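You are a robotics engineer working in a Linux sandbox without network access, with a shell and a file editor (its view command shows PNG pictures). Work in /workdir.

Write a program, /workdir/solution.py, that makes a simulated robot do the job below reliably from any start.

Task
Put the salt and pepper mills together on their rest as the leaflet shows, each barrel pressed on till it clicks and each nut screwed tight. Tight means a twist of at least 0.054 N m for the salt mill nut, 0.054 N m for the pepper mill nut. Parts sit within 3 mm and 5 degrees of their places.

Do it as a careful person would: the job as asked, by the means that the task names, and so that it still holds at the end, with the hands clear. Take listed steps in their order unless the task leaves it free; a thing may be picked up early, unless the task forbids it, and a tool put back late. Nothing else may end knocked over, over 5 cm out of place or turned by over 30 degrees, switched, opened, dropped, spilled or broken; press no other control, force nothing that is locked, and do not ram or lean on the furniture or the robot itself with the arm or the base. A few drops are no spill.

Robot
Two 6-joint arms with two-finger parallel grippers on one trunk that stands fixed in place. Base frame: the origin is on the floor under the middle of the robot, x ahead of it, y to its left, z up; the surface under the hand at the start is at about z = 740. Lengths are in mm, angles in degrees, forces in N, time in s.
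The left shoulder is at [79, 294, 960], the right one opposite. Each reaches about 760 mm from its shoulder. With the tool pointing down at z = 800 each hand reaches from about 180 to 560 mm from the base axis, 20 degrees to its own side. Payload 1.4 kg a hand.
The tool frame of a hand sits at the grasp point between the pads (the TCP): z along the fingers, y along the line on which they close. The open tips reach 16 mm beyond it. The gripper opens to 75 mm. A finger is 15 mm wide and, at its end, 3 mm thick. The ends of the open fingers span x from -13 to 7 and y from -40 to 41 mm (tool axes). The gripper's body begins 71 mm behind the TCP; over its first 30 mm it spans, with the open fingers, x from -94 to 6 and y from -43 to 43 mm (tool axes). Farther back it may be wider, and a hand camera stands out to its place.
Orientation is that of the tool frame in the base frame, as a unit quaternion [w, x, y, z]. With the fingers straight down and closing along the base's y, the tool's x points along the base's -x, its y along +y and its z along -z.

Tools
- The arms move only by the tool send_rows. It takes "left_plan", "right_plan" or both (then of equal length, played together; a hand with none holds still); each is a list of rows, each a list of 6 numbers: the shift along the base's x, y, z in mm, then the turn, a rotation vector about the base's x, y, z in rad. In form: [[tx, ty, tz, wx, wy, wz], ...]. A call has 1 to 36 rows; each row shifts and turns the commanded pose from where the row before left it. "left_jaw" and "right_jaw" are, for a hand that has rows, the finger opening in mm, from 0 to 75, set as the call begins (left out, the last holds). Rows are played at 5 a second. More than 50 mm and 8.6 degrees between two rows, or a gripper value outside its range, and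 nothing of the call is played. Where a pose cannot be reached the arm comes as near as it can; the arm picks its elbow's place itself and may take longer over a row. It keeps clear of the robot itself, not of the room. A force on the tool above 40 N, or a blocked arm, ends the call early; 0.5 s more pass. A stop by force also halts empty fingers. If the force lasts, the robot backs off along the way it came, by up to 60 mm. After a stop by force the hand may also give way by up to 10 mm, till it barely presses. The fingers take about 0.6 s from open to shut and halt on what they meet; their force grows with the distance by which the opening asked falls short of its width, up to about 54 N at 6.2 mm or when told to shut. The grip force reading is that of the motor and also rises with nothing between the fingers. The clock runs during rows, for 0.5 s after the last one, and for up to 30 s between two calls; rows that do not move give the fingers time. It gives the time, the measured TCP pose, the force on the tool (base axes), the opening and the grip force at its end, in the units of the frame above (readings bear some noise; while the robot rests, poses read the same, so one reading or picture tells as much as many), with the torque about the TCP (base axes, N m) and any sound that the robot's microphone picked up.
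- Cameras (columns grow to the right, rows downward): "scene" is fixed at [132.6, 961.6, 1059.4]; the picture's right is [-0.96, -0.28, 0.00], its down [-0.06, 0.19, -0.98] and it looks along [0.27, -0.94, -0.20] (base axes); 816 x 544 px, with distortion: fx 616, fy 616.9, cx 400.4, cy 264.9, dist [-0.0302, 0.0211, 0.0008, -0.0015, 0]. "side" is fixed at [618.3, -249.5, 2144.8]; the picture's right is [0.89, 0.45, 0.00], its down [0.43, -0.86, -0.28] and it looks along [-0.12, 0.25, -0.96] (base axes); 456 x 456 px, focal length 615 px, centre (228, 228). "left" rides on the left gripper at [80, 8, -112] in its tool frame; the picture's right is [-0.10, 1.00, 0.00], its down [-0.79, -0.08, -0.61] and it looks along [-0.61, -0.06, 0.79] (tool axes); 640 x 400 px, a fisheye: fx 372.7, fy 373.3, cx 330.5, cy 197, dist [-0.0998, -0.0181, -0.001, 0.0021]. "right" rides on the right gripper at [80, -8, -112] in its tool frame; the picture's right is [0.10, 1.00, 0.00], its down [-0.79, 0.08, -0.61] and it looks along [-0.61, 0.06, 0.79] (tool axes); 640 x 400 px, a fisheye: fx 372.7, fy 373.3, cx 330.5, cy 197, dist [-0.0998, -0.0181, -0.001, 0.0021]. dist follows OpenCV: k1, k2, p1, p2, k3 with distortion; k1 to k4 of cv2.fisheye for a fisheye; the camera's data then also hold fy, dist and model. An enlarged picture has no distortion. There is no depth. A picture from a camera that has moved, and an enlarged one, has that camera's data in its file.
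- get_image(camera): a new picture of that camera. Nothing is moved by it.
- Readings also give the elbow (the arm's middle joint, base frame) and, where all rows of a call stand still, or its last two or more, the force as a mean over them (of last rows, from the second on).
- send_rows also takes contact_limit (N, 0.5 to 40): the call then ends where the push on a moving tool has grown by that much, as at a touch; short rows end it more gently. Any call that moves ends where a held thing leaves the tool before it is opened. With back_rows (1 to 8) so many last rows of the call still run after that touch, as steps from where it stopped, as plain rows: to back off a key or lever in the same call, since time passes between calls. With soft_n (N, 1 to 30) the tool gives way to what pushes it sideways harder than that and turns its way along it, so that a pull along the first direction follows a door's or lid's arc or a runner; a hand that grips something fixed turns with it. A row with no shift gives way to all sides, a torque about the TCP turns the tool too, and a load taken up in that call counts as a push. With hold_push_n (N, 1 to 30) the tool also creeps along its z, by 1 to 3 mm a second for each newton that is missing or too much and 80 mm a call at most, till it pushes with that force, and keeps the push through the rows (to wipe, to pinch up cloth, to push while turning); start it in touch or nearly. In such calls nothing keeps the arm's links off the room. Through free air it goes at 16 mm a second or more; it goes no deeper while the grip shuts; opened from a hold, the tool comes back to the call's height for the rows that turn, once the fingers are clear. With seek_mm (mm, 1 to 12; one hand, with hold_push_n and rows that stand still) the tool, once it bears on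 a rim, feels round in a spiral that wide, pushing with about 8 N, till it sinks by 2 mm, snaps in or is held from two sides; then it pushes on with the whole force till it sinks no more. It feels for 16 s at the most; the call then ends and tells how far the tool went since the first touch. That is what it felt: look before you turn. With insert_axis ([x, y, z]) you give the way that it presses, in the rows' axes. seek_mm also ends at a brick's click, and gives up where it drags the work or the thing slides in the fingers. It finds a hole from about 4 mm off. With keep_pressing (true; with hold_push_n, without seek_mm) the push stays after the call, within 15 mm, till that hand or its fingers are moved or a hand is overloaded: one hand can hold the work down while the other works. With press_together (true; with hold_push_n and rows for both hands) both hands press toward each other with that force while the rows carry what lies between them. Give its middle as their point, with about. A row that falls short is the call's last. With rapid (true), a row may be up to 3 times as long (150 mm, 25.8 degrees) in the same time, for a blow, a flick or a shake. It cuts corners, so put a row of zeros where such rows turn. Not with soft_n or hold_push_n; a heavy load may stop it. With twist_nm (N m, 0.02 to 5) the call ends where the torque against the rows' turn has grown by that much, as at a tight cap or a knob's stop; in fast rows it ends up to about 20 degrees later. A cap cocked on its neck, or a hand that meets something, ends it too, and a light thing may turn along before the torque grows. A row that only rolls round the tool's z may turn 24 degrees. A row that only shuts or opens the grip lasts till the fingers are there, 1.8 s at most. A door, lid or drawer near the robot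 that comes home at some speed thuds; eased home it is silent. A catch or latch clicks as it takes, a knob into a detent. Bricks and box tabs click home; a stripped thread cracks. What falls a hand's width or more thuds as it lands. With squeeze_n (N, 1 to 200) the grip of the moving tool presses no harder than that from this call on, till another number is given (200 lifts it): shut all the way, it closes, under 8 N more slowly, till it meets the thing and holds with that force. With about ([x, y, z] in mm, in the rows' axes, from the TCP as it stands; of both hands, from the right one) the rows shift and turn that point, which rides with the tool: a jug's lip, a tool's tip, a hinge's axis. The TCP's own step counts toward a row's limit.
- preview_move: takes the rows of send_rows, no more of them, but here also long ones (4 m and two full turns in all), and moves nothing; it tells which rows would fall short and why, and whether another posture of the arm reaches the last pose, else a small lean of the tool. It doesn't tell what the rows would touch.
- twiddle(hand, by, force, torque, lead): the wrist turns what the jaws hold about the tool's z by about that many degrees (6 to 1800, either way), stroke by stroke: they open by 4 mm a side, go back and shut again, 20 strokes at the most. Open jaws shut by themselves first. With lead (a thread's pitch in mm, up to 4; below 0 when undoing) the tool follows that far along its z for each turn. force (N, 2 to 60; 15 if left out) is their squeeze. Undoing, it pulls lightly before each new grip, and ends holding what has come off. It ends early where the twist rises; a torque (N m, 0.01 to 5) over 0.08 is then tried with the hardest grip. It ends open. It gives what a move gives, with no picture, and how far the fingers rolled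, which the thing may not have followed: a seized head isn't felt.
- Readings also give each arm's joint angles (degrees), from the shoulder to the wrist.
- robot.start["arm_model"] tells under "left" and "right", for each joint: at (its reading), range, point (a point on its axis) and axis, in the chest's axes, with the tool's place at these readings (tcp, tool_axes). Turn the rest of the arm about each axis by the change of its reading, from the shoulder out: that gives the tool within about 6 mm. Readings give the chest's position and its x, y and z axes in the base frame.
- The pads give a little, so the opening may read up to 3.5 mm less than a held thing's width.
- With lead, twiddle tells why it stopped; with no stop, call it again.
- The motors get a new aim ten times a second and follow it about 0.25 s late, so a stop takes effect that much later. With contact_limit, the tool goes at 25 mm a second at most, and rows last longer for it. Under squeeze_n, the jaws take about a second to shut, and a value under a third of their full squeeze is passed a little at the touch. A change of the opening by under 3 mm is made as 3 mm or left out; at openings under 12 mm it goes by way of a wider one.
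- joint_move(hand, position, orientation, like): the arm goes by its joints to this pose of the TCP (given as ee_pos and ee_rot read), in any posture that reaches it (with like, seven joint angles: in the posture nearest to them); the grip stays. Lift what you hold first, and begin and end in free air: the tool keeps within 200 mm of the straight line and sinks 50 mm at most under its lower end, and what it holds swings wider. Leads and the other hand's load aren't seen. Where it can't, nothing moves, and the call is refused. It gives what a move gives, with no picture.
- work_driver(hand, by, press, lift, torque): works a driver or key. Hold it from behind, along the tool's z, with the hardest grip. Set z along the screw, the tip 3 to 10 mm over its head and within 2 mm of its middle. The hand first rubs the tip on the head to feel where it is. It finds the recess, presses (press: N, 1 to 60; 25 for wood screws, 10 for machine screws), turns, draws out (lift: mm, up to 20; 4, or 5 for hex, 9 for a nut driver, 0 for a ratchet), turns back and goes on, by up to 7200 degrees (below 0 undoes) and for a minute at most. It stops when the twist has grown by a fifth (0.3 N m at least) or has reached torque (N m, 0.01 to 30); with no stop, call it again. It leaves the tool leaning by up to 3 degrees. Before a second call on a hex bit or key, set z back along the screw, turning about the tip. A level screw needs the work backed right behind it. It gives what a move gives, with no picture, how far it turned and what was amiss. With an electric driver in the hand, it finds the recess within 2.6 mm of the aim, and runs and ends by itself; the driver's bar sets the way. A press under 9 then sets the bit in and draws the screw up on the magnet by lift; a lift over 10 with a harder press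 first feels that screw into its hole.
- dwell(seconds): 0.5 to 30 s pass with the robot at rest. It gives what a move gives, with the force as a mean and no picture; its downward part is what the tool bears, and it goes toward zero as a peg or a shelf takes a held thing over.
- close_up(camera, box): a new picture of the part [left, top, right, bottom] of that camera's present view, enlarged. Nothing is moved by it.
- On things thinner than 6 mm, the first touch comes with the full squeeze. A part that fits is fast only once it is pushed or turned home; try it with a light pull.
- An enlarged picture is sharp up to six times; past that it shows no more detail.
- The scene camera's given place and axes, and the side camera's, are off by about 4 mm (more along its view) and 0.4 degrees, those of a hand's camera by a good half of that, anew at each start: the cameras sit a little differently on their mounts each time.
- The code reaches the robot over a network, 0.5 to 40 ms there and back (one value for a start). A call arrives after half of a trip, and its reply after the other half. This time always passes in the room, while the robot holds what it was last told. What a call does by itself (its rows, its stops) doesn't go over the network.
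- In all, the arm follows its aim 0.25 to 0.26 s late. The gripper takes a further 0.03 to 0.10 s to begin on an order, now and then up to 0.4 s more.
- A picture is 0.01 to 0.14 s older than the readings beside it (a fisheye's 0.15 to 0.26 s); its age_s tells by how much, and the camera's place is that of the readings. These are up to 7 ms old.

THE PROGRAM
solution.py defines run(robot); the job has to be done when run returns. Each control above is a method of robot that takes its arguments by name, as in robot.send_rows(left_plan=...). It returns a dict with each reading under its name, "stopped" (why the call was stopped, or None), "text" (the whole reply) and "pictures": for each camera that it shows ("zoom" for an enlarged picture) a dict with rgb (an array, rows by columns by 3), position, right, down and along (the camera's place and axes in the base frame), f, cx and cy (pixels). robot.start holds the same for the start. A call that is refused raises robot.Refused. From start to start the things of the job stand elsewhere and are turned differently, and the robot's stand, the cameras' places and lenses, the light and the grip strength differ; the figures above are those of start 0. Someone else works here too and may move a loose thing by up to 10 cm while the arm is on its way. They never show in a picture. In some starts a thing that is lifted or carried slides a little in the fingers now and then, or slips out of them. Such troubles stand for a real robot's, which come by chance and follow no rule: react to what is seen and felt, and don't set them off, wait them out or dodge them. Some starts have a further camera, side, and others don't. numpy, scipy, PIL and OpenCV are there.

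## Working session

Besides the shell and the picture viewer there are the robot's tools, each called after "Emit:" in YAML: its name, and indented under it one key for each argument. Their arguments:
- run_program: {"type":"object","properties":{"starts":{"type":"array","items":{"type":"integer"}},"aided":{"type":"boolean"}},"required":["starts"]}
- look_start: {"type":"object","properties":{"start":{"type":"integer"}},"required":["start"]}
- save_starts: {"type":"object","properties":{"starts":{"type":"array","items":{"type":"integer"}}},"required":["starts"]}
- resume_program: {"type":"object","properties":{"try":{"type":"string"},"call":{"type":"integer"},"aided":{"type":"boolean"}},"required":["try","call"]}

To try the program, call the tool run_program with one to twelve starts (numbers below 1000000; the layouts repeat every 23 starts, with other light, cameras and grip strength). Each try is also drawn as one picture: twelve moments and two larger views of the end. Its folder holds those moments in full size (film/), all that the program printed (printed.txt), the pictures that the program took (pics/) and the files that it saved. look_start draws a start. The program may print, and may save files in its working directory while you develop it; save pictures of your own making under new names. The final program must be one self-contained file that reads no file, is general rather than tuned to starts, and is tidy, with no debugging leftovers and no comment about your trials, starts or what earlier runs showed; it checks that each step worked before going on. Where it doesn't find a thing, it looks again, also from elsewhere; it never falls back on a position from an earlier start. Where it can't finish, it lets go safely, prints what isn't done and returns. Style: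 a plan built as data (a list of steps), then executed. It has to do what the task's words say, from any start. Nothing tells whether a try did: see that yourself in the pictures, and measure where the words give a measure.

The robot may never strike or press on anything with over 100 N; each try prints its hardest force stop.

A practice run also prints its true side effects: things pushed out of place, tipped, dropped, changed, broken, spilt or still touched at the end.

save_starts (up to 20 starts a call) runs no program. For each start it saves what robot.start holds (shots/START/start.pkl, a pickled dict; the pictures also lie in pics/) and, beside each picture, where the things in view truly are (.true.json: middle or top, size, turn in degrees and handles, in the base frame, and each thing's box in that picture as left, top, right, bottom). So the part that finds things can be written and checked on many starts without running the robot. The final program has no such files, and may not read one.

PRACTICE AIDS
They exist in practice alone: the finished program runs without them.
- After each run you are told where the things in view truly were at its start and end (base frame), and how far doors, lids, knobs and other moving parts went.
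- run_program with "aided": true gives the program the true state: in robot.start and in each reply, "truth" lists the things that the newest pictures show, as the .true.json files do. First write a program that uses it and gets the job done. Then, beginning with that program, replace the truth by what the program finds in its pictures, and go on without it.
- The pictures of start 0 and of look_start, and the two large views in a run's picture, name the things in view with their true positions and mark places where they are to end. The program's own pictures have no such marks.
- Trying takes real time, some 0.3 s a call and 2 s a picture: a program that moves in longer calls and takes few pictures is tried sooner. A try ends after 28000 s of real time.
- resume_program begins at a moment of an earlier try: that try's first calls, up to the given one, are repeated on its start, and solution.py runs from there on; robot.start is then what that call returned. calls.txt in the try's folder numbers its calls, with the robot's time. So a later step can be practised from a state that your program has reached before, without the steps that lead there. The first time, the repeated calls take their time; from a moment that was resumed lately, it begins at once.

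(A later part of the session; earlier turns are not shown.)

```bash
cd /workdir && cat m/e_arm.py m/f_scene.py
```

```text
from d_belief import *


# ---------------------------------------------------------------- one arm: its moves and its pictures

GRIP_POINT = np.array([-1.0, 0, 8])
WIDE_BOX = [180, 0, 480, 300]


def parking(side):
    return shift(250, -370 * SIDES[side], 990) @ tool_turn(0, 0)


def paced(side, corners, pace):
    """Rows of joint angles along a path through the corners; they start and end gently."""
    dense = np.concatenate([np.linspace(a, b, 12, endpoint=False) for a, b in itertools.pairwise(corners)] + [corners[-1:]])
    T = forward(side, dense)
    moves = np.linalg.norm(np.diff(T[:, :3, 3], axis=0), axis=1)
    turns = Rotation.from_matrix(T[1:, :3, :3] @ np.swapaxes(T[:-1, :3, :3], 1, 2)).magnitude()
    along = np.r_[0, np.cumsum(np.maximum(moves, 330 * np.maximum(turns, np.abs(np.diff(dense, axis=0)).max(1))) + 1e-6)]
    count = int(along[-1] / pace) + 3
    speeds = np.minimum(np.minimum(np.arange(1, count + 1), np.arange(count, 0, -1) - 0.4), 3)
    marks = np.cumsum(speeds) / speeds.sum() * along[-1]
    return np.array([np.interp(marks, along, joint) for joint in dense.T]).T


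class Arm:
    """An arm is sent to its aim (joint angles) plus a trim, which makes up for its sag and friction.

    Its station is the pose in which it will wait while the other arm works.
    """

    def __init__(self, robot, belief, side):
        self.robot, self.side, self.reply = robot, side, robot.start
        self.hand = Hand(belief, side, joint_readings(side, robot.start))
        self.aim, self.trim, self.sent = self.hand.q, np.zeros(6), forward(side, self.hand.q)
        self.lens = robot.start['pictures'][side]
        mount = camera_mount(side)
        mount[:3, 3] = carry(inverse(self.sent), self.lens['position'][None])[0]
        self.camera = Frame(belief, self.hand, mount, spread(2.3, 2.3, 2.3, 0.3, 0.3, 0.3))
        self.held, self.jaw, self.clicked = None, 75.0, False
        self.station, self.parked = parking(side), False

    @property
    def opening(self):
        return self.reply[f'{self.side}_opening']

    @property
    def wrench(self):
        force = self.reply.get(f'{self.side}_mean force', self.reply[f'{self.side}_force'])
        return np.r_[force, 1000 * np.array(self.reply[f'{self.side}_moment'])]

    def play(self, path, jaw=None, **options):
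        """Plays joint angles, one row each, and takes in the readings."""
        if jaw is not None:
            self.jaw = options[f'{self.side}_jaw'] = float(np.clip(jaw, 0, 75))
        for part in np.array_split(np.array(path), (len(path) + 35) // 36):
            poses = [self.sent, *forward(self.side, part + self.trim)]
            rows = [step_between(a, b).round(6).tolist() for a, b in itertools.pairwise(poses)]
            try:
                self.reply = self.robot.send_rows(**{f'{self.side}_plan': rows}, **options)
            except self.robot.Refused as refusal:
                raise Trouble(f'a move of the {self.side} arm was refused: {refusal}') from refusal
            self.aim, self.sent, self.parked = part[-1], poses[-1], False
            self.clicked |= bool(re.search('heard.*(click|snap)', self.reply['text']))
            q = joint_readings(self.side, self.reply)
            short = 'out of reach' in self.reply['text'] and np.linalg.norm((forward(self.side, q) - self.sent)[:3, 3]) > 8
            if self.reply['stopped'] or short:
                self.hand.follow([q])
                self.aim, self.sent = q - self.trim, forward(self.side, q)
                why = self.reply['stopped'] or 'out of reach'
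                raise (Slip if 'left the tool' in why else Trouble)(f'the {self.side} arm was stopped: {why}')
            self.hand.follow(part - part[-1] + q)

    def hold(self, rows, **options):
        self.play([self.aim] * rows, **options)

    def open(self, jaw):
        for _ in range(3):
            with suppress(Slip):
                self.hold(3, jaw=jaw)
            if self.opening > self.jaw - 5:
                return
        raise Trouble(f'the fingers of the {self.side} hand do not open')

    def relax(self):
        """Takes all push off the hand where it is."""
        self.move([self.hand.q], 20, still=0)

    def has(self, part):
        """Whether the fingers are as far apart as they are round this part."""
        return max(PARTS[part.kind].width - 8, 2.5) < self.opening < 2 * max(part.shape.bands)[0] + 2

    def rebase(self, part=0.8, wanted=None):
        """Trims by a part of the lag behind the aim, or behind the wanted angles; the next move makes up for it."""
        trim = np.clip(self.trim + part * ((self.aim if wanted is None else wanted) - self.hand.q), -2 * DEG, 2 * DEG)
        self.trim, self.aim = trim, self.aim + self.trim - trim

    def reaches(self, T):
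        return self.hand.readings_for(T)[1] > 2 * DEG

    def joints(self, T, push=0.0, point=GRIP_POINT):
        """The joint angles to ask for so that the hand has the pose while it pushes straight down at the point."""
        q, room = self.hand.readings_for(T)
        if room < 0:
            raise Trouble(f'a pose is beyond the reach of the {self.side} arm')
        return q - push * rises(self.side, q, point) / STIFFNESS if push else q

    def move(self, corners, pace=32, still=2, **options):
        """Goes through the corners. Pictures are a little late, so the last rows stand still."""
        self.play([*paced(self.side, np.array([self.aim, *corners]), pace), *[corners[-1]] * still], **options)

    def glide(self, T, pace=12, **options):
        """Moves the hand along a straight line."""
        start = self.hand.pose
        count = int(np.linalg.norm(T[:3, 3] - start[:3, 3]) / 15) + 1
        self.move([self.joints(between(start, T, (k + 1) / count)) for k in range(count)], pace, 1, **options)

    def miss(self, T, point=GRIP_POINT):
        """How far a point of the hand is from where the pose would put it."""
        return (carry(self.hand.pose, point[None]) - carry(T, point[None]))[0]

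    def settle(self, T, point=GRIP_POINT, tolerance=1.1):
        """Works the hand onto a pose in free air, against the friction of its joints."""
        for _ in range(5):
            if np.linalg.norm(self.miss(T, point)) < tolerance:
                return
            self.rebase()
            self.play([self.joints(T)])

    def picture(self, points=None):
        """An enlarged picture that holds the points, or a wide one. An outstretched arm is slow to come to rest."""
        if self.hand.q[2] < 36 * DEG:
            self.hold(2)
        box = WIDE_BOX
        if points is not None:
            seen = carry(inverse(self.camera.pose), points)
            flat = np.clip(seen[:, :2] / np.maximum(seen[:, 2:], 10), (-0.9, -0.6), (0.9, 0.4))
            half = max(0.55 * np.ptp(flat, axis=0).max(), 50 / max(seen[:, 2].mean(), 100), 0.15)
            middle = (flat.min(0) + flat.max(0)) / 2
            middle[1] = max(middle[1], half - 0.62)
            lens = self.lens
            K = np.array([[lens['f'], 0, lens['cx']], [0, lens['fy'], lens['cy']], [0, 0, 1]])
            corners = cv2.fisheye.distortPoints((middle + half * grid([-1, 1], [-1, 1]))[None], K, lens['dist'])[0]
            box = [corners[:2, 0].mean(), corners[::2, 1].mean(), corners[2:, 0].mean(), corners[1::2, 1].mean()]
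            box = np.clip(np.round(box), 0, [640, 400] * 2).astype(int).tolist()
        return View(self.robot.close_up(camera=self.side, box=box)['pictures']['zoom'])
from e_arm import *


# ---------------------------------------------------------------- the things on the table

TEMPLATES = {kind: Template(shape) for kind, shape in SHAPES.items() if kind != 'fingers'}
TABLE_CELLS = grid(np.arange(180, 840, 10.0), np.arange(-640, 641, 10.0), [TABLE])
KEY_STEP = 0.5 * DEG
COUNTS = {'holder': 1, **{kind: 2 for kind in PARTS}}
USUAL_RESTINGS = [(kind, SHAPES[kind].restings[kind == 'barrel']) for kind in COUNTS if kind != 'shaft']
LIKELY = {'rest': 0.6, 'holder': 0.62, 'barrel': 0.5}
WARMTH = {'shaft': 3, 'ring': 4}
Sighting = namedtuple('Sighting', 'kind pose support evidence')


def lying(T, shift_mm, turn_deg):
    """The covariance, in its own axes, of a thing that rests on the table in about this pose."""
    level = inverse(T) @ shift(*T[:3, 3])
    turn_deg *= 1 if tilt(T) > 0.1 else 0.5
    return turned(level, spread(shift_mm, shift_mm, 0.2, 0.15, 0.15, turn_deg))


class Thing(Frame):
    """A thing with its pose. Its doubt is how it may have been displaced since it was last seen."""

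    def __init__(self, belief):
        super().__init__(belief, None, np.eye(4), np.zeros((6, 6)))
        self.tones = []

    def become(self, kind, parent, local, covariance, doubt):
        self.kind, self.shape, self.doubt = kind, SHAPES[kind], doubt
        self.reset(parent, local, covariance)
        self.supports = []
        self.forget_key()

    def forget_key(self):
        self.votes, self.key_felt = np.zeros(round((self.shape.key_period or KEY_STEP) / KEY_STEP)), False

    @property
    def key(self):
        """The angle of its slots, lugs or square in its own axes."""
        return self.votes.argmax() * KEY_STEP

    def feel_key(self, direction):
        """Takes in that a flat of the thing faces in this direction."""
        x, y, _ = direction @ self.pose[:3, :3]
        self.votes = 1.0 * (np.arange(len(self.votes)) == round(np.arctan2(y, x) / KEY_STEP) % len(self.votes))
        self.key_felt = True

    @property
    def tone(self):
        tones, weights = np.transpose([(0, 1e-6), *self.tones])
        return np.average(tones, weights=weights)

    @property
    def keyed_pose(self):
        return self.pose @ spin(2, self.key)

    @property
    def centre(self):
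        return carry(self.pose, self.shape.centre[None])[0]

    @property
    def corners(self):
        return carry(self.pose, self.shape.corners)

    def edges(self, T):
        return self.shape.edges(inverse(T)[:3, 3], self.key if self.votes.any() else None)


class Scene:
    """All things found so far, and the looking that finds and follows them."""

    def __init__(self, belief, arms):
        self.belief, self.arms = belief, arms
        self.things, self.lost, self.decoys, self.spare = [], [], [], Thing(self.belief)
        self.busy, self.sorting = np.full(len(TABLE_CELLS), np.inf), True

    def of_kind(self, kind):
        return [thing for thing in self.things if thing.kind == kind]

    def add(self, kind, parent, local, covariance, doubt):
        """A thing of this kind has been found: one that was lost, or else a new one."""
        thing = next((thing for thing in self.lost if thing.kind == kind), None) or Thing(self.belief)
        if thing in self.lost:
            self.lost.remove(thing)
        thing.become(kind, parent, local, covariance, doubt)
        self.things.append(thing)
        return thing

    def lose(self, thing):
        """The thing is no longer where it was last seen."""
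        thing.hang_on(None)
        self.things.remove(thing)
        self.lost.append(thing)

    def unhidden(self, arm, view, thing):
        """A function that keeps those of a thing's edges that neither a hand nor another thing hides."""
        to_camera = inverse(arm.camera.pose)
        hands = [(other, inverse(to_camera @ other.hand.pose)) for other in self.arms if thing.kind != 'fingers'
                 and (other is arm or np.linalg.norm(other.hand.pose[:3, 3] - thing.centre) < 200)]
        sight = unit(thing.centre - arm.camera.pose[:3, 3])
        others = [(other.shape, inverse(to_camera @ other.pose)) for other in self.things if other is not thing
                  and np.linalg.norm(np.cross(other.centre - thing.centre, sight))
                  < np.linalg.norm(other.shape.corners[-1] - other.shape.centre) + np.linalg.norm(thing.shape.corners[-1] - thing.shape.centre)]

        def keep(T, edges):
            seen = carry(T, edges.points)
            shown = view.holds(view.project(seen))
            for other, back in hands:
                shown &= ~hand_hides(back[:3, 3], carry(back, seen), other.opening, 0.7 if other is arm else 1.2)
            for shape, back in others:
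                if shown.any():
                    shown[shown] = ~shape.hides(back[:3, 3], carry(back, seen[shown]))
            return pick_edges(edges, shown)

        return keep

    def measure(self, arm, view, thing, doubt=0.0, least_shown=0.0):
        """The fit of a thing in the view, or None if too little of it shows."""
        T, H = thing.seen_from(arm.camera)
        if not view.holds(view.project(carry(T, thing.shape.skin))).any():
            return None
        keep, whole = self.unhidden(arm, view, thing), thing.edges(T)
        points = keep(T, whole).points
        if len(points) < max(25, least_shown * len(whole.points)):
            return None
        covariance = H @ self.belief.covariance @ H.T + model_error(T, points) + doubt
        return fit(view, T, covariance, lambda T: keep(T, thing.edges(T)))

    def observe(self, arm, view, thing, least_shown=0.15, doubt=1):
        """Takes in what the view shows of a thing: True if it is there, False if not, None if it cannot tell.

        doubt scales how far from its believed pose the thing is also looked for.
        """
        found = self.measure(arm, view, thing, 0.0, least_shown)
        if found is None:
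            return None
        displaced = self.measure(arm, view, thing, doubt ** 2 * thing.doubt) if doubt else None
        moved = displaced is not None and displaced.support > found.support + (0.07 if found.surprise < 20 else -0.03)
        found = displaced if moved else found
        thing.supports.append(found.support)
        note('observe', arm, view, thing, found, moved)
        if found.support < (0.33 + 0.05 * doubt if moved else 0.28):
            return False
        if moved:
            thing.loosen(doubt ** 2 * thing.doubt)
        softened = np.linalg.inv(np.eye(6) + found.information @ model_error(found.pose, found.points))
        self.belief.update(thing.seen_from(arm.camera)[1], softened @ found.information, softened @ found.pull)
        if thing.shape.round and self.sorting and found.support > 0.4:
            self.read_tone(arm, view, thing)
        if thing.shape.key_period and not thing.key_felt:
            self.read_key(arm, view, thing, found.pose)
        return True

    def read_key(self, arm, view, thing, T):
        """Votes on the angle of a thing's key. An edge counts as much as a turn would move it across itself."""
        keep, eye, votes = self.unhidden(arm, view, thing), inverse(T)[:3, 3], np.zeros(len(thing.votes))
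        near, pixels_a_mm = T @ spin(2, np.arange(-6, 6) * KEY_STEP), view.f / T[2, 3]
        for k in range(6, len(votes), 12):
            edges = keep(T, thing.shape.key_edges(eye, k * KEY_STEP))
            if len(edges.points):
                relief, stroke = view.relief(moved_edges(near, edges))
                way = unit(view.project(carry(near @ spin(2, 0.01), edges.points)) - view.project(carry(near, edges.points)))
                weight = np.linalg.norm(stroke, axis=-1) / pixels_a_mm * (1 - (way * unit(stroke)).sum(-1) ** 2)
                votes[k - 6:k + 6] = (relief * weight).sum(1) / (weight.sum(1) + 10)
        votes = gaussian_filter1d(votes, 1.2, mode='wrap') - gaussian_filter1d(votes, 16, mode='wrap')
        thing.votes = 0.7 * thing.votes + np.maximum(votes, 0) * min(1, pixels_a_mm / 6) ** 2
        note('key', view, thing, T, 100 * votes)

    def read_tone(self, arm, view, thing):
        """Notes how pale the thing's wall is beside what it stands on, which is high for the salt mill's parts.

        Its ceramic burrs are warmer in hue than the steel ones, its other parts cooler than wood and brass.
        """
        T = inverse(arm.camera.pose) @ thing.pose
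        wall, facing = thing.shape.wall(inverse(T)[:3, 3])
        shown = self.unhidden(arm, view, thing)(T, wall).points
        floor = carry(thing.parent.pose, thing.parent.shape.corners)[:, 2].max() if thing.parent else TABLE
        radius = np.linalg.norm((carry(thing.pose, thing.shape.skin) - thing.centre)[:, :2], axis=1).max()
        around = carry(inverse(arm.camera.pose), arc((*thing.centre[:2], floor), radius + 11, 2.0).points)
        around = around[view.holds(view.project(around))]
        if len(shown) > 20 and len(around) > 20:
            red, green, blue = np.transpose([np.median(sample(view.image, view.project(X)), axis=0) for X in (carry(T, shown), around)])
            own, beside = np.log(green) + WARMTH.get(thing.kind, -6) * (red - blue) / (red + blue)
            thing.tones.append((own - beside, facing ** 2 * len(shown) / len(wall.points) * min(view.f / T[2, 3], 4)))

    def look(self, arm, *things, frame=None, doubt=1):
        """Takes a close picture of the things and takes it in; tells for each whether it is there."""
        view = arm.picture(np.concatenate([thing.corners for thing in things]) if frame is None else frame)
        for rest in set(self.of_kind('rest')) - set(things):
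            self.observe(arm, view, rest, doubt=min(doubt, 1))
        return [self.observe(arm, view, thing, doubt=doubt) for thing in things]

    def see_fingers(self, arm):
        """Places the camera on its hand by where it sees the open fingers."""
        self.spare.become('fingers', arm.hand, np.eye(4), spread(0.1, 0.1, 0.1, 0.05, 0.05, 0.05), 0.0)
        return self.observe(arm, arm.picture(self.spare.corners), self.spare)

    def sightings(self, arm, view, restings, near=None):
        """What the view seems to show besides the known things, best first."""
        camera, mount, found = arm.camera.pose, arm.camera.local, []
        cells = grid(*(np.arange(4.0, size, 8) for size in view.size[::-1]))[:, ::-1]
        open_view = ~hand_hides(mount[:3, 3], carry(mount, 300 * view.rays(cells)), arm.opening, 3).reshape(view.size[1] // 8, -1)
        low, high = (TABLE_CELLS[0], TABLE_CELLS[-1]) if near is None else (near - 30, near + 30)

        def spots(step):
            places = grid(np.arange(low[0], high[0], step), np.arange(low[1], high[1], step), [TABLE + 10])
            seen = carry(inverse(camera), places)
            pixels = view.project(seen)
            shown = view.holds(pixels, 10) & (seen[:, 2] < 600)
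            columns, rows = (pixels[shown] // 8).astype(int).T
            return places[shown][open_view[rows, columns], :2]

        for kind, resting in restings:
            for score, T in detect(view, camera, open_view, TEMPLATES[kind], resting, spots, self.floor, 5 if near is None else 2):
                self.spare.become(kind, None, T, lying(T, 1.5, 2), 0.0)
                if score > 0.33 and not self.explained(self.spare.centre, camera[:3, 3]):
                    good = self.measure(arm, view, self.spare, 0.0, 0.65)
                    if good and good.support > 0.36:
                        length = np.sqrt(len(good.points) * getattr(self.spare.shape, 'step', 2.0))
                        found.append(Sighting(kind, camera @ good.pose, good.support, (good.support - 0.25) * length))
        return sorted(found, key=lambda sighting: -sighting.evidence)

    def explained(self, point, eye):
        """Whether a known thing is at the point or in front of it."""
        ray = point + unit(eye - point) * np.arange(0, 200, 4.0)[:, None]
        return any(thing.shape.distance(carry(inverse(thing.pose), ray)).min() < 2 for thing in self.things + self.decoys)

    def scan(self, arm, restings, least=0.0):
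        """Looks from where the arm is for things that lie in one of these ways, and adds those that fit at least so well."""
        view, kinds = arm.picture(), {kind for kind, _ in restings}
        rivals = restings + [usual for usual in USUAL_RESTINGS if usual[0] not in kinds and 'rest' not in kinds]
        for thing in sorted(self.things, key=lambda thing: -len(thing.shape.skin)):
            self.observe(arm, view, thing, 0.6, doubt=int(not thing.shape.round))
        self.map_table(arm, view)
        tried = []
        for hint in self.sightings(arm, view, restings):
            shape = SHAPES[hint.kind]
            centre = carry(hint.pose, shape.centre[None])[0]
            if hint.support < LIKELY.get(hint.kind, 0.42) or self.explained(centre, arm.camera.pose[:3, 3]) \
                    or any(np.linalg.norm(centre - other) < 15 for other in tried):
                continue
            tried.append(centre)
            close = arm.picture(carry(hint.pose, shape.corners))
            best = self.sightings(arm, close, rivals, centre)
            note('inspect', hint, best, close)
            if best and best[0].kind in kinds and best[0].support > max(least, LIKELY.get(best[0].kind, 0.42)):
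                T = self.laid(best[0].kind, best[0].pose)
                thing = self.add(best[0].kind, None, T, lying(T, 6, 3), lying(T, 8, 6))
                self.observe(arm, close, thing)
                if thing.kind == 'holder':
                    self.find_shafts(arm, thing)
                if least:
                    return

    def floor(self, places):
        """The height of what a thing at each place would lie on: the table or, if it has fallen there, the rest or the holder."""
        heights = np.full(len(places), TABLE)
        for block in [] if self.sorting else self.of_kind('rest') + self.of_kind('holder'):
            inside = block.shape.distance(carry(inverse(block.pose), np.c_[places[:, :2], np.full(len(places), TABLE + 5)])) < 0
            heights[inside] = TABLE + block.shape.corners[-1, 2]
        return heights

    def laid(self, kind, T):
        """The pose nearest to T in which a thing of this kind lies at rest."""
        shape = SHAPES[kind]
        resting = min(shape.restings, key=lambda R: abs(tilt(R) - tilt(T)))
        centre = carry(T, shape.centre[None])[0]
        bearing = np.arctan2(T[1, 2], T[0, 2]) if abs(resting[2, 2]) < 0.999 else heading(T @ inverse(resting))
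        level = shift(*centre[:2], self.floor(centre[None])[0]) @ spin(2, bearing) @ resting
        return level @ spin(2, heading(inverse(level) @ T))

    def find_shafts(self, arm, holder):
        """Looks into both sockets of the holder."""
        self.things = [thing for thing in self.things if thing.parent is not holder]
        for x in (-32, 32):
            shaft = self.add('shaft', holder, shift(x, 0, 13), spread(0.5, 0.5, 0.3, 1, 1, 0), spread(1, 1, 1, 2, 2, 0))
            self.observe(arm, arm.picture(shaft.corners), shaft)
        for shaft in sorted(self.of_kind('shaft'), key=lambda shaft: np.inf if shaft.parent is not holder else sum(shaft.supports))[:-2]:
            self.things.remove(shaft)

    def map_table(self, arm, view):
        """Keeps, for each cell of the table, the least contrast that any view showed round it."""
        seen, mount = carry(inverse(arm.camera.pose), TABLE_CELLS), arm.camera.local
        pixels = view.project(seen)
        shown = view.holds(pixels, 12) & (seen[:, 2] < 600) & ~hand_hides(mount[:3, 3], carry(mount, seen), arm.opening, 6)
        contrast = cv2.dilate(cv2.blur(view.contrast, (3, 3)), np.ones((21, 21), np.uint8))
        columns, rows = pixels[shown].astype(int).T
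        self.busy[shown] = np.minimum(self.busy[shown], contrast[rows, columns])
```

```bash
cd /workdir && cat x5.py; cat tr.sh lg.sh lr.sh; ./tr.sh 023 | cut -c1-220
```

```text
def run(robot):
    STATE['limit']=LAST
    if RESUME: job=restore(robot,f'/workdir/runs/{RESUME[0]}/ck_{RESUME[1]}.pkl')
    else: job=Job(Tap(robot))
    try:
        reason=job.work(PLAN)
        log('END',reason); print('FAIL' if reason else 'DONE',STATE['k'],reason)
        if reason: STATE['limit']=1e9; job.work(PLAN[-1:])
    except Exception as e:
        log(traceback.format_exc()[-1200:]); print('CRASH',STATE['k'],repr(e))
    print(f'real {time.time()-T0:.0f}',STATE['tap'].n,'calls; troubles',STATE.get('troubles',0))
#!/bin/bash
# tr.sh RUN : troubles of all starts
for d in /workdir/runs/$1_start*; do awk -v s=${d##*start} '/=====/{k=$3} /TROUBLE|thud|crack|Traceback|END [a-z]/{sub(/TROUBLE /,""); l=substr($0,index($0,"]")+2); if(l!=p) print "s" s, "k" k, substr($0,1,'${2:-130}'); p=l}' $d/log.txt; done
#!/bin/bash
# lg.sh run step [max lines]
sed -n "/===== $2 /,\$p" /workdir/runs/$1/log.txt | grep -v "^  File\|^    [a-z~^]\|^     *[~^]" | cut -c1-140 | grep -v "${4:-zzzz}" | head -${3:-100}
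#!/bin/bash
# lr.sh run from to [exclude]
awk -F'[][]' -v a=$2 -v b=$3 '$2>=a && $2<=b' /workdir/runs/$1/log.txt | grep -v "${4:-zzzz}" | sed -E 's/ +/ /g; s/\[ /[/g' | cut -c1-${5:-150}
s1 k19 [826] the right arm was stopped: out of reach
s1 k19 [853] END the right arm was stopped: out of reach
s1 k26 [855] the right arm was stopped: stopped in row 10 (right hand): the held thing left the tool; the commanded pose is now the measu
s1 k26 [941] no free path is found for the left arm
s12 k17 [799] the head is not where it should be
s12 k22 [1197] a pose is beyond the reach of the left arm
s14 k5 [190] the shaft is not where it should be
s14 k5 [198] a pose is beyond the reach of the right arm
s14 k5 [224] END a pose is beyond the reach of the right arm
s14 k26 [224] a pose is beyond the reach of the right arm
s15 k4 [154] the left arm was stopped: stopped in row 1 (left hand): the held thing left the tool; the commanded pose is now the measured
s15 k4 [184] the shaft is not where it should be
s15 k5 [192] a pose is beyond the reach of the right arm
s15 k5 [231] END a pose is beyond the reach of the right arm
s15 k26 [231] a pose is beyond the reach of the right arm
s16 k6 [336] the shaft is held up 11 mm above its seat
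s16 k16 [748] the collar is not where it should be
s16 k18 [893] the right arm was stopped: stopped in row 5 (right hand): the held thing left the tool; the commanded pose is now the measur
s16 k19 [985] the right arm was stopped: out of reach
s16 k19 [1010] a pose is beyond the reach of the right arm
s16 k20 [1126] the nut is not between the fingers
s16 k22 [1379] !! send_rows None heard: thud
s16 k22 [1384] the nut is not where it should be
s16 k22 [1498] no free path is found for the left arm
s16 k22 [1572] no way is found to bring the nut to its place
s16 k22 [1586] END no way is found to bring the nut to its place
s17 k11 [438] the barrel is not where it should be
s20 k10 [447] !! send_rows stopped in row 9 (left hand): the held thing left the tool; the commanded pose is now the measured one heard: t
s20 k10 [447] the left arm was stopped: stopped in row 9 (left hand): the held thing left the tool; the commanded pose is now the measured
s21 k10 [485] the sleeve is not where it should be
s21 k10 [548] the sleeve is held up 121 mm above its seat
s21 k10 [555] the left arm was stopped: out of reach
s21 k10 [568] the shaft is not where it should be
s21 k6 [593] the left arm was stopped: out of reach
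s21 k10 [613] the shaft is not where it should be
s21 k6 [643] no way is found to bring the shaft to its place
s21 k6 [657] END no way is found to bring the shaft to its place
s22 k7 [259] a pose is beyond the reach of the left arm
s22 k19 [851] the right arm was stopped: out of reach
s22 k19 [881] a pose is beyond the reach of the right arm
s22 k19 [888] the right arm was stopped: stopped in row 19 (right hand): the arm was blocked; the commanded pose is now the measured one
s22 k19 [907] END the right arm was stopped: stopped in row 19 (right hand): the arm was blocked; the commanded pose is now the measured o
s6 k8 [397] the shaft is not where it should be
s6 k6 [429] no way is found to bring the shaft to its place
s6 k6 [445] END no way is found to bring the shaft to its place
```

```bash
cd /workdir && cat m/a_geometry.py m/d_belief.py; sed -n 150,292p m/b_shapes.py
```

```text
"""Put the salt and pepper mills together on their rest.

The hand cameras find the parts by fitting edge models to enlarged pictures. The same fits calibrate
the soft arms as they work. The job is a list of steps; each is planned, done and then checked by eye.
Lengths are in mm, forces in N and angles in rad unless a name says otherwise.
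"""
import itertools
import re
from collections import Counter, namedtuple
from contextlib import suppress

import cv2
import numpy as np
from scipy.linalg import block_diag
from scipy.ndimage import gaussian_filter1d
from scipy.spatial import ConvexHull, cKDTree
from scipy.spatial.distance import cdist
from scipy.spatial.transform import Rotation

DEG = np.pi / 180
TABLE = 740.0
UP = np.array([0.0, 0.0, 1.0])


class Trouble(Exception):
    """A move or a check did not come out as planned."""


class NoPath(Trouble):
    """An arm has no free way to a pose, and has not moved."""


class Slip(Trouble):
    """A move was ended because the fingers lost their hold."""


class Hopeless(Exception):
    """Trying again would not help."""


# ---------------------------------------------------------------- rigid motions

def unit(v):
    return v / (np.linalg.norm(v, axis=-1, keepdims=True) + 1e-12)


def wrap(angle, period=2 * np.pi):
    return (angle + period / 2) % period - period / 2


def spin(axis, angle):
    """Poses that turn about a coordinate axis, one for each angle."""
    angle = np.asarray(angle, float)
    i, j = (axis + 1) % 3, (axis + 2) % 3
    out = np.zeros(angle.shape + (4, 4))
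    out[..., axis, axis] = out[..., 3, 3] = 1
    out[..., i, i] = out[..., j, j] = np.cos(angle)
    out[..., j, i] = np.sin(angle)
    out[..., i, j] = -np.sin(angle)
    return out


def shift(x=0.0, y=0.0, z=0.0):
    """Poses that shift, one for each set of distances."""
    x, y, z = np.broadcast_arrays(x, y, z)
    out = np.zeros(x.shape + (4, 4)) + np.eye(4)
    out[..., 0, 3], out[..., 1, 3], out[..., 2, 3] = x, y, z
    return out


def pose(position, rotation):
    out = np.eye(4)
    out[:3, :3], out[:3, 3] = rotation, position
    return out


def inverse(T):
    out = np.array(T)
    out[..., :3, :3] = np.swapaxes(T[..., :3, :3], -1, -2)
    out[..., :3, 3] = -np.einsum('...ji,...j->...i', T[..., :3, :3], T[..., :3, 3])
    return out


def carry(T, points):
    """The points as moved by each pose."""
    return points @ np.swapaxes(T[..., :3, :3], -1, -2) + T[..., None, :3, 3]


def from_twist(x):
    return pose(x[:3], cv2.Rodrigues(np.array(x[3:], float))[0])


def to_twist(T):
    return np.r_[T[:3, 3], Rotation.from_matrix(T[:3, :3]).as_rotvec()]


def adjoint(T):
    """Takes a small twist from the frame T to the frame that T is given in."""
    out = np.zeros((6, 6))
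    out[:3, :3] = out[3:, 3:] = T[:3, :3]
    out[:3, 3:] = np.cross(T[:3, 3], T[:3, :3].T).T
    return out


def between(A, B, part):
    """The pose that lies this part of the way from A to B."""
    return A @ from_twist(to_twist(inverse(A) @ B) * part)


def aligned(T, axis):
    """T, turned about its origin by the least angle that puts its z along the axis."""
    turn = np.cross(T[:3, 2], axis)
    turn = unit(turn) * np.arctan2(np.linalg.norm(turn), T[:3, 2] @ axis)
    return pose(T[:3, 3], cv2.Rodrigues(turn)[0] @ T[:3, :3])


def swung(centre, angle):
    """The motions that turn things about the upright line through the centre, one for each angle."""
    return shift(*centre) @ spin(2, angle) @ shift(*-centre)


def tilt(T):
    return np.arccos(np.clip(T[2, 2], -1, 1))


def heading(T):
    return np.arctan2(T[1, 0], T[0, 0])


def tool_turn(yaw, pitch):
    """The tool pointing down, then leant by pitch toward the direction yaw."""
    return spin(2, yaw) @ spin(1, np.pi - pitch)


# ---------------------------------------------------------------- the arms' build

SIDES = {'left': -1, 'right': 1}
JOINT_LOW = np.array([-148, -88, 2, -88, 2, -118]) * DEG
JOINT_HIGH = np.array([173, 118, 175, 88, 178, 118]) * DEG
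STIFFNESS = np.array([80, 80, 80, 11, 10, 10]) * 1000.0
UPPER_ARM, FOREARM, WRIST, HAND = 264.0, np.array([-60.0, 0, 245]), 74.0, np.array([44.0, 0, 166.5])
MASSES = (0, 1.47, 1.0, 0.47, 0.4, 0.6)


def shoulder(side):
    return np.array([60.0, -300.0 * SIDES[side], 960.0])


def links(side, q):
    """The frames of the six joints and of the tool, for each set of joint angles."""
    m = SIDES[side]
    frames = [shift(*shoulder(side)) @ spin(2, m * q[..., 0])]
    frames.append(frames[-1] @ shift(x=20) @ spin(1, q[..., 1]))
    frames.append(frames[-1] @ shift(z=UPPER_ARM) @ spin(1, q[..., 2]))
    frames.append(frames[-1] @ shift(*FOREARM) @ spin(1, q[..., 3]))
    frames.append(frames[-1] @ shift(z=WRIST) @ spin(0, m * (q[..., 4] - np.pi / 2)))
    frames.append(frames[-1] @ spin(2, m * q[..., 5]))
    frames.append(frames[-1] @ shift(*HAND))
    return frames


def forward(side, q):
    return links(side, q)[-1]


def joint_twists(side, q):
    """One column for each joint: the twist, in base axes about the origin, that a turn of it gives."""
    m = SIDES[side]
    frames = links(side, q)
    axes = np.array([s * F[:3, k] for F, k, s in zip(frames, (2, 1, 1, 1, 0, 2), (m, 1, 1, 1, m, m))])
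    return np.r_[np.cross([F[:3, 3] for F in frames[:6]], axes).T, axes.T]


def jacobian(side, q):
    """One column for each joint: the shift of the TCP and the turn of the tool, in base axes."""
    return adjoint(shift(*-forward(side, q)[:3, 3])) @ joint_twists(side, q)


def rises(side, q, point):
    """How fast each joint raises a point of the hand."""
    return (adjoint(shift(*-carry(forward(side, q), point[None])[0])) @ joint_twists(side, q))[2]


def gravity_torques(side, q):
    at = [F[:3, 3] for F in links(side, q)]
    centres = [at[0], (at[1] + at[2]) / 2, (at[2] + at[3]) / 2, 0.3 * at[3] + 0.7 * at[4], at[4],
               carry(forward(side, q), np.array([[-38.0, 0, -100]]))[0]]
    twists = joint_twists(side, q)
    rise = twists[2] + np.cross(twists[3:].T[None], np.array(centres)[:, None])[..., 2]
    return -9.81e-3 * (np.tril(rise) * np.array(MASSES)[:, None]).sum(0)


def joints_for(side, T):
    """Joint angles for each tool pose, and the room that they leave: below 0 it is out of reach."""
    m = SIDES[side]
    wrist = T[..., :3, 3] - T[..., :3, :3] @ HAND - shoulder(side)
    swing = np.arctan2(wrist[..., 1], wrist[..., 0])
    L = spin(2, -swing) @ T
    nod = np.arctan2(L[..., 0, 2], L[..., 2, 2]) % (2 * np.pi)
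    out = np.hypot(wrist[..., 0], wrist[..., 1]) - 20 - WRIST * np.sin(nod)
    high = wrist[..., 2] - WRIST * np.cos(nod)
    length = np.linalg.norm(FOREARM)
    cosine = (out ** 2 + high ** 2 - UPPER_ARM ** 2 - length ** 2) / (2 * UPPER_ARM * length)
    bend = np.arccos(np.clip(cosine, -1, 1))
    q2 = np.arctan2(out, high) - np.arctan2(length * np.sin(bend), UPPER_ARM + length * np.cos(bend))
    q3 = bend + np.arctan2(-FOREARM[0], FOREARM[2])
    q = np.stack([m * swing, q2, q3, nod - q2 - q3, np.pi / 2 - m * np.arcsin(np.clip(L[..., 1, 2], -1, 1)),
                  m * np.arctan2(L[..., 1, 0], L[..., 1, 1])], -1)
    room = np.minimum(q - JOINT_LOW, JOINT_HIGH - q).min(-1)
    return q, np.minimum(room, np.where(cosine < 1, 0.6 * (bend - 6 * DEG), -1))
from c_vision import *


# ---------------------------------------------------------------- what is believed about arms and things

def spread(x, y, z, roll_deg, pitch_deg, yaw_deg):
    """The covariance of a twist with these standard deviations."""
    return np.diag(np.square([x, y, z, roll_deg * DEG, pitch_deg * DEG, yaw_deg * DEG]))


def turned(T, covariance):
    """A twist's covariance, taken from the frame T to the frame that T is given in."""
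    return adjoint(T) @ covariance @ adjoint(T).T


class Belief:
    """A Kalman filter over the errors of the arms, the cameras and the things' poses."""

    def __init__(self):
        self.covariance = np.zeros((0, 0))
        self.members = []

    def enrol(self, member, covariance):
        first = len(self.covariance)
        self.covariance = block_diag(self.covariance, covariance)
        self.members.append(member)
        return slice(first, len(self.covariance))

    def rows(self, columns):
        return np.eye(len(self.covariance))[columns]

    def replace(self, columns, rows, noise=0.0):
        """The errors in these columns become rows @ (all errors), plus noise."""
        self.covariance[columns] = rows @ self.covariance
        self.covariance[:, columns] = self.covariance @ rows.T
        self.covariance[columns, columns] += noise

    def update(self, H, information, pull):
        """Takes in a measurement of H @ (all errors), given in information form."""
        PH = self.covariance @ H.T
        gain = PH @ np.linalg.inv(np.eye(len(H)) + information @ H @ PH)
        P = self.covariance - gain @ information @ PH.T
        self.covariance = (P + P.T) / 2
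        change = gain @ pull
        for member in self.members:
            member.correct(change[member.columns])


class Frame:
    """A pose on a parent frame (None is the room), known up to a small twist in its own axes."""

    def __init__(self, belief, parent, local, covariance):
        self.belief, self.parent, self.local = belief, parent, local
        self.columns = belief.enrol(self, covariance)

    @property
    def pose(self):
        return self.parent.pose @ self.local if self.parent else self.local

    def sensitivity(self):
        """The twist of this frame that each of the filter's errors causes."""
        own = self.belief.rows(self.columns)
        return own + adjoint(inverse(self.local)) @ self.parent.sensitivity() if self.parent else own

    def seen_from(self, other):
        """The pose in the other frame, and its sensitivity."""
        if other is None:
            return self.pose, self.sensitivity()
        T = inverse(other.pose) @ self.pose
        return T, self.sensitivity() - adjoint(inverse(T)) @ other.sensitivity()

    def correct(self, twist):
        self.local = self.local @ from_twist(twist)

    def reset(self, parent, local, covariance):
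        self.parent, self.local = parent, local
        self.belief.replace(self.columns, 0 * self.belief.rows(self.columns), covariance)

    def hang_on(self, parent):
        self.local, rows = self.seen_from(parent)
        self.parent = parent
        self.belief.replace(self.columns, rows)

    def loosen(self, covariance):
        self.belief.covariance[self.columns, self.columns] += covariance

    def confine(self, other, point, axis, value, deviation):
        """Takes in that a point of this frame has the given coordinate in the other frame."""
        T, rows = self.seen_from(other)
        along = T[axis, :3]
        miss = value - along @ point - T[axis, 3]
        self.belief.update(np.r_[along, np.cross(point, along)][None] @ rows, np.eye(1) / deviation ** 2, [miss / deviation ** 2])


class Hand:
    """Where a hand truly is, given its joint readings.

    The errors are a twist of the arm's stand and, for each joint, an offset, a flex for each N m of load,
    a play, and a drift that takes up the remainder and changes as the arm moves.
    """
    parent = None
    USUAL = np.array([[0, 0, -3, 0, -0.4, 0], [0] * 6, [0, 0.03, 0.05, 0.45, 1, 0.5], [0.13, 0, 0, 0, 0, 0], [0] * 6])
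    UNSURE = np.array([[9, 6, 4, 0.5, 0.5, 0.6], [0.3, 0.5, 0.5, 1.7, 1.7, 2.5], [0.01, 0.04, 0.05, 0.3, 0.4, 0.5],
                       [0.05, 0.02, 0.02, 0.03, 0.05, 0.05], [0.07, 0.04, 0.05, 0.12, 0.12, 0.15]])
    UNITS = np.where(np.arange(30).reshape(5, 6) < 3, 1, DEG)

    def __init__(self, belief, side, q):
        self.belief, self.side, self.q = belief, side, q
        self.errors, self.slack = self.USUAL * self.UNITS, np.zeros(6)
        self.columns = belief.enrol(self, np.diag((self.UNSURE * self.UNITS).ravel() ** 2))
        self.pose = self.at(q)

    def correct(self, change):
        self.errors = self.errors + change.reshape(5, 6)
        self.pose = self.at(self.q)

    def stand(self):
        pivot = shift(*shoulder(self.side))
        return pivot @ from_twist(self.errors[0]) @ inverse(pivot)

    def causes(self, q):
        return np.array([np.ones(6), gravity_torques(self.side, q), -self.slack, np.ones(6)])

    def bend(self, q):
        return (self.errors[1:] * self.causes(q)).sum(0)

    def at(self, q):
        return self.stand() @ forward(self.side, q + self.bend(q))

    def readings_for(self, T):
        """The joint readings at which the hand truly has each pose, and the room that they leave."""
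        true, room = joints_for(self.side, inverse(self.stand()) @ T)
        q = true - self.bend(true if true.ndim == 1 else self.q)
        return q, np.minimum(room, np.minimum(q - JOINT_LOW, JOINT_HIGH - q).min(-1))

    def sensitivity(self):
        twists = joint_twists(self.side, self.q + self.bend(self.q))
        blocks = [adjoint(shift(*shoulder(self.side)))] + [twists * cause for cause in self.causes(self.q)]
        return adjoint(inverse(self.pose) @ self.stand()) @ np.hstack(blocks) @ self.belief.rows(self.columns)

    def follow(self, path):
        """Takes in that the joints went along this path."""
        start = self.q
        for q in path:
            self.slack, self.q = np.clip(self.slack + (q - self.q) / (0.13 * DEG), -1, 1), q
        kept = np.exp(-0.01 - np.linalg.norm(self.q - start) / (25 * DEG))
        self.errors[4] *= kept
        drift = slice(self.columns.stop - 6, self.columns.stop)
        self.belief.replace(drift, kept * self.belief.rows(drift), (1 - kept ** 2) * np.diag((self.UNSURE[4] * DEG) ** 2))
        self.pose = self.at(self.q)


def camera_mount(side):
    m = SIDES[side]
    return shift(79.5, -7.9 * m, -112.5) @ spin(2, -0.1 * m) @ spin(1, -37.7 * DEG) @ spin(2, np.pi / 2)


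def joint_readings(side, reply):
    """The joint angles, sharpened by the pose that is read beside them."""
    q = np.delete(reply[f'{side}_joint angles'], 2) * DEG
    rotation = Rotation.from_quat(np.roll(reply[f'{side}_ee_rot'], -1)).as_matrix()
    miss = step_between(forward(side, q), pose(reply[f'{side}_ee_pos'], rotation))
    weights = np.repeat([1 / 0.12, 1 / 0.0008], 3)
    system = np.r_[jacobian(side, q) * weights[:, None], np.eye(6) / 0.0006]
    return q + np.linalg.lstsq(system, np.r_[miss * weights, np.zeros(6)], rcond=None)[0]


def step_between(A, B):
    """The shift and the turn from A to B, in base axes."""
    return np.r_[B[:3, 3] - A[:3, 3], Rotation.from_matrix(B[:3, :3] @ A[:3, :3].T).as_rotvec()]


def model_error(T, points):
    """How far a fit to these edge samples can be off because the shape is not exact."""
    centre = points.mean(0)
    size = max(4.0, np.sqrt(((points - centre) ** 2).sum(1).mean()))
    depth = (inverse(T)[:3, 3] - centre) * 0.08 / size
    return turned(shift(*centre), block_diag(0.1 ** 2 * np.eye(3) + np.outer(depth, depth), (0.15 / size) ** 2 * np.eye(3)))
        out, bearing = np.hypot(eye[0], eye[1]), np.arctan2(eye[1], eye[0])
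        at = self.section[self.side_of] + self.sides[self.side_of] * self.part_of[:, None]
        normal = self.normals[self.side_of]
        cosine = (at[:, 0] * normal[:, 0] - normal[:, 1] * (eye[2] - at[:, 1])) / (normal[:, 0] * out + 1e-9)
        grazed = (np.abs(cosine) < 1) & (normal[:, 0] > 0)
        along = unit(self.sides[self.side_of[grazed]])
        parts = []
        for sign in (1, -1):
            a = bearing + sign * np.arccos(cosine[grazed])
            parts.append(Edges(*(np.c_[v[:, 0] * np.cos(a), v[:, 0] * np.sin(a), v[:, 1]] for v in (at[grazed], along))))
        at = self.section[self.corner_of]
        to_eye = np.c_[out * np.cos(self.angle_of - bearing) - at[:, 0], eye[2] - at[:, 1]]
        after, before = ((to_eye * self.normals[self.corner_of - k]).sum(1) > 0 for k in (0, 1))
        shown = (after != before) | (self.sharp[self.corner_of] & after)
        at, a = at[shown], self.angle_of[shown]
        parts.append(Edges(np.c_[at[:, 0] * np.cos(a), at[:, 0] * np.sin(a), at[:, 1]], np.c_[-np.sin(a), np.cos(a), 0 * a]))
        return join_edges(parts)

    def edges(self, eye, key=None):
        edges = self.turned_edges(eye)
        return evened(pick_edges(edges, ~self.hides(eye, edges.points)), eye, self.centre, self.step)

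    def wall(self, eye):
        """Samples on the outer wall of the lowest band where it is turned to the eye, and how squarely it faces it."""
        at = self.section[self.side_of] + self.sides[self.side_of] * self.part_of[:, None]
        normal, (_, bottom, top) = self.normals[self.side_of], self.bands[0]
        chosen = (normal[:, 0] > 0.9) & (np.abs(at[:, 1] - (bottom + top) / 2) < 0.36 * (top - bottom))
        facing = unit([np.hypot(*eye[:2]), eye[2]] - at[chosen].mean(0)) @ normal[chosen].mean(0)
        arcs = [arc((0, 0, z), radius, radius / 5, np.arctan2(eye[1], eye[0]) - 0.9, 1.8) for radius, z in at[chosen]]
        return join_edges(arcs), max(facing, 0)

    def key_edges(self, eye, angle):
        turns = spin(2, angle + np.arange(0, 2 * np.pi - 0.01, self.key_period))
        return join_edges([moved_edges(T, self.key(self, eye @ T[:3, :3])) for T in turns])

    def distance(self, points):
        out, best = np.hypot(points[..., 0], points[..., 1]), np.inf
        for radius, bottom, top in self.bands:
            a, b = out - radius, np.maximum(bottom - points[..., 2], points[..., 2] - top)
            best = np.minimum(best, np.hypot(np.maximum(a, 0), np.maximum(b, 0)) + np.minimum(np.maximum(a, b), 0))
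        return best


class Shaft(Lathe):
    """The shaft: turned at both ends, with a square bar between them."""

    def edges(self, eye, key=None):
        edges = super().edges(eye)
        if key is None:
            return edges
        z = edges.points[:, 2]
        return join_edges([pick_edges(edges, (z < BAR_BOTTOM - 0.1) | (z > BAR_TOP + 0.1)), self.key_edges(eye, key)])


def slot_edges(shape, eye):
    """The walls of a slot in the foot's spigot, and the side of the bridge below it."""
    parts = [polyline([(BRIDGE, -10, BRIDGE_TOP), (BRIDGE, 10, BRIDGE_TOP)], 1.0)]
    for y in (-SLOT / 2, SLOT / 2):
        parts.append(polyline([(18, y, 28), (21.3, y, 28)], 0.4))
        if eye[1] * y < y * y:
            parts.append(polyline([(17, y, 20), (22.3, y, 20)], 0.8))
        for x in (17, 22.3):
            if eye[1] * y < y * y or (eye[0] > x) == (x > 20):
                parts.append(polyline([(x, y, 20), (x, y, 27)], 0.8))
    edges = join_edges(parts)
    return pick_edges(edges, ~shape.hides(eye, edges.points + 6 * unit(eye - edges.points)))


def lug_edges(shape, eye):
    edges = box_edges((16.9, -LUG / 2, LUG_BOTTOM), (LUG_OUT, LUG / 2, LUG_TOP), eye, 0.5)
    return pick_edges(edges, ~shape.hides(eye, edges.points))


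def square_hole_edges(shape, eye):
    return polyline([(SQUARE / 2, -SQUARE / 2, 36), (SQUARE / 2, SQUARE / 2, 36)], 0.4)


def bar_edges(shape, eye):
    a = BAR / 2
    edges = join_edges([polyline([(a, a, BAR_BOTTOM), (a, a, BAR_TOP)], 1.1), polyline([(a, -a, BAR_TOP), (a, a, BAR_TOP)], 1.1)])
    return pick_edges(edges, np.full(len(edges.points), eye[0] > a or eye[1] > a))


def rounded_rectangle(a, b, z, radius):
    lines = []
    for k, (x, y) in enumerate(((1, 1), (-1, 1), (-1, -1), (1, -1))):
        lines.append(arc((x * (a - radius), y * (b - radius), z), radius, 2.0, k * np.pi / 2, np.pi / 2))
        ends = [(x * a, radius - b, z), (x * a, b - radius, z)] if x == y else [(radius - a, y * b, z), (a - radius, y * b, z)]
        lines.append(polyline(ends, 2.0))
    return lines


def rest_lines():
    """The rest's outline, its two recesses and the dot beside each."""
    circles = [arc((x + dx, y, 20), radius, 2.0) for x in (-50, 50) for dx, y, radius in ((0, 9.5, 28.15), (-28, -36, 8))]
    return rounded_rectangle(100, 52, 20, 12.4) + circles


def finger_lines():
    """The outline of the open fingertips as the hand's camera sees it."""
    corners = (((5.2, 37.5, 12.7), (-6.6, 37.5, 11.7), (-27.1, 37.5, -15.7)),
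               ((5.55, 40.23, 13.5), (5.9, 41.83, 3.3), (6.5, 44.37, -13.7)), ((5.2, 37.7, 12.7), (5.2, 38.9, 12.7)))
    return [polyline(np.array(line) * (1, sign, 1), step) for sign in (-1, 1) for line, step in zip(corners, (1, 1, 0.2))]


SLOT, LUG, LUG_BOTTOM, LUG_TOP, LUG_OUT, SQUARE = 6.8, 5.8, 5.2, 11.3, 21.5, 6.4
BRIDGE, BRIDGE_TOP, BAR, BAR_BOTTOM, BAR_TOP = 8.6, 4.0, 5.85, 25.5, 138.0
SHAPES = {
    'rest': Block((-100, -52, 0), (100, 52, 20), rest_lines(), 2 * np.pi),
    'holder': Block((-62, -26, 0), (62, 26, 18), rounded_rectangle(62, 26, 18, 5), np.pi),
    'fingers': Block((-28, -45, -16), (7, 45, 16), finger_lines(), 2 * np.pi),
    'foot': Lathe([(3.2, 0), (26.2, 0), (27, 0.8), (27, 20), (22.5, 20), (22.5, 27), (21.5, 28), (18.25, 28), (17.25, 27),
                   (17.25, 16), (13, 16), (13, 4), (4.3, 4), (3.2, 3)], slot_edges, np.pi, [(27, 0, 20), (22.5, 20, 28)]),
    'shaft': Shaft([(0, 0), (2.2, 0), (3, 0.8), (3, 3.6), (11.4, 3.6), (11.4, 8), (6.35, BAR_BOTTOM), (3.6, BAR_BOTTOM), (3.6, BAR_TOP),
                    (2.4, BAR_TOP), (2.4, 149.3), (1.7, 150), (0, 150)], bar_edges, np.pi / 2, [(11.4, 4, 26), (4.2, 0, 150)]),
    'ring': Lathe([(13, 0), (16.2, 0), (17, 0.8), (17, 22), (10.5, 22), (10.5, 14), (12.3, 0.8)], lug_edges, np.pi,
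                  [(17, 0, 22), (LUG_OUT, LUG_BOTTOM, LUG_TOP)]),
    'sleeve': Lathe([(5.5, 0), (7.5, 0), (7.5, 22), (5.5, 22), (4.5, 21), (4.5, 1)]),
    'barrel': Lathe([(23.8, 0), (27, 0), (27, 12), (25.8, 20), (24, 28), (22.9, 36), (22.2, 44), (22.05, 52), (22.5, 60),
                     (23.4, 68), (24.8, 76), (25.5, 81), (25, 84), (16, 84), (16, 60), (17.3, 10), (23.8, 10)],
                    bands=[(27, 0, 24), (24, 24, 72), (25.5, 72, 84)]),
    'collar': Lathe([(6, 0), (14.2, 0), (15, 0.8), (15, 7), (21, 7), (21, 10), (12, 10), (12, 18), (11, 19), (4.5, 19),
                     (4.5, 1.5)], bands=[(21, 0, 10), (12, 10, 19)]),
    'head': Lathe([(0, 0), (24, 0), (25.2, 3), (25.7, 7), (25.9, 12), (26, 17), (25.35, 22), (23.9, 26), (21.55, 29),
                   (18.8, 32), (11, 34.7), (6, 35.7), (0, 36)], square_hole_edges, np.pi / 2),
    'nut': Lathe([(0, 0), (7.3, 0), (7.3, 3), (9.8, 5), (9.8, 15), (7, 18), (0, 18)]),
}

# How each part is handled. seat: its height over the floor of the recess. entries: the heights above the seat
# at which it enters another thing closely. slides: the height at which it may be let go. grips: the heights on the part
# at which it is taken from its top and from its bottom. width: its width there.
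Handling = namedtuple('Handling', 'seat entries slides grips width')
PARTS = {
    'foot': Handling(0, [(7, 'rest')], 3, (17.5, 6), 54),
    'shaft': Handling(0.7, [(12, 'foot')], 2.5, (72, 72), 6),
    'ring': Handling(16, [(12, 'foot')], 4.3, (20.5, 2), 34),
    'sleeve': Handling(27.5, [(124, 'shaft')], 35, (15, 7), 15),
    'barrel': Handling(20, [(8, 'foot')], 9.5, (46, 46), 46),
    'collar': Handling(97, [(54, 'shaft'), (7, 'barrel')], 3.5, (20, -1.5), 28),
    'head': Handling(107, [(44, 'shaft')], 5, (14, 12), 52),
    'nut': Handling(143, [(8, 'shaft')], 9.5, (12, 8), 19.6),
}
HOVER, SHAFT_TIP = 40, 151
```

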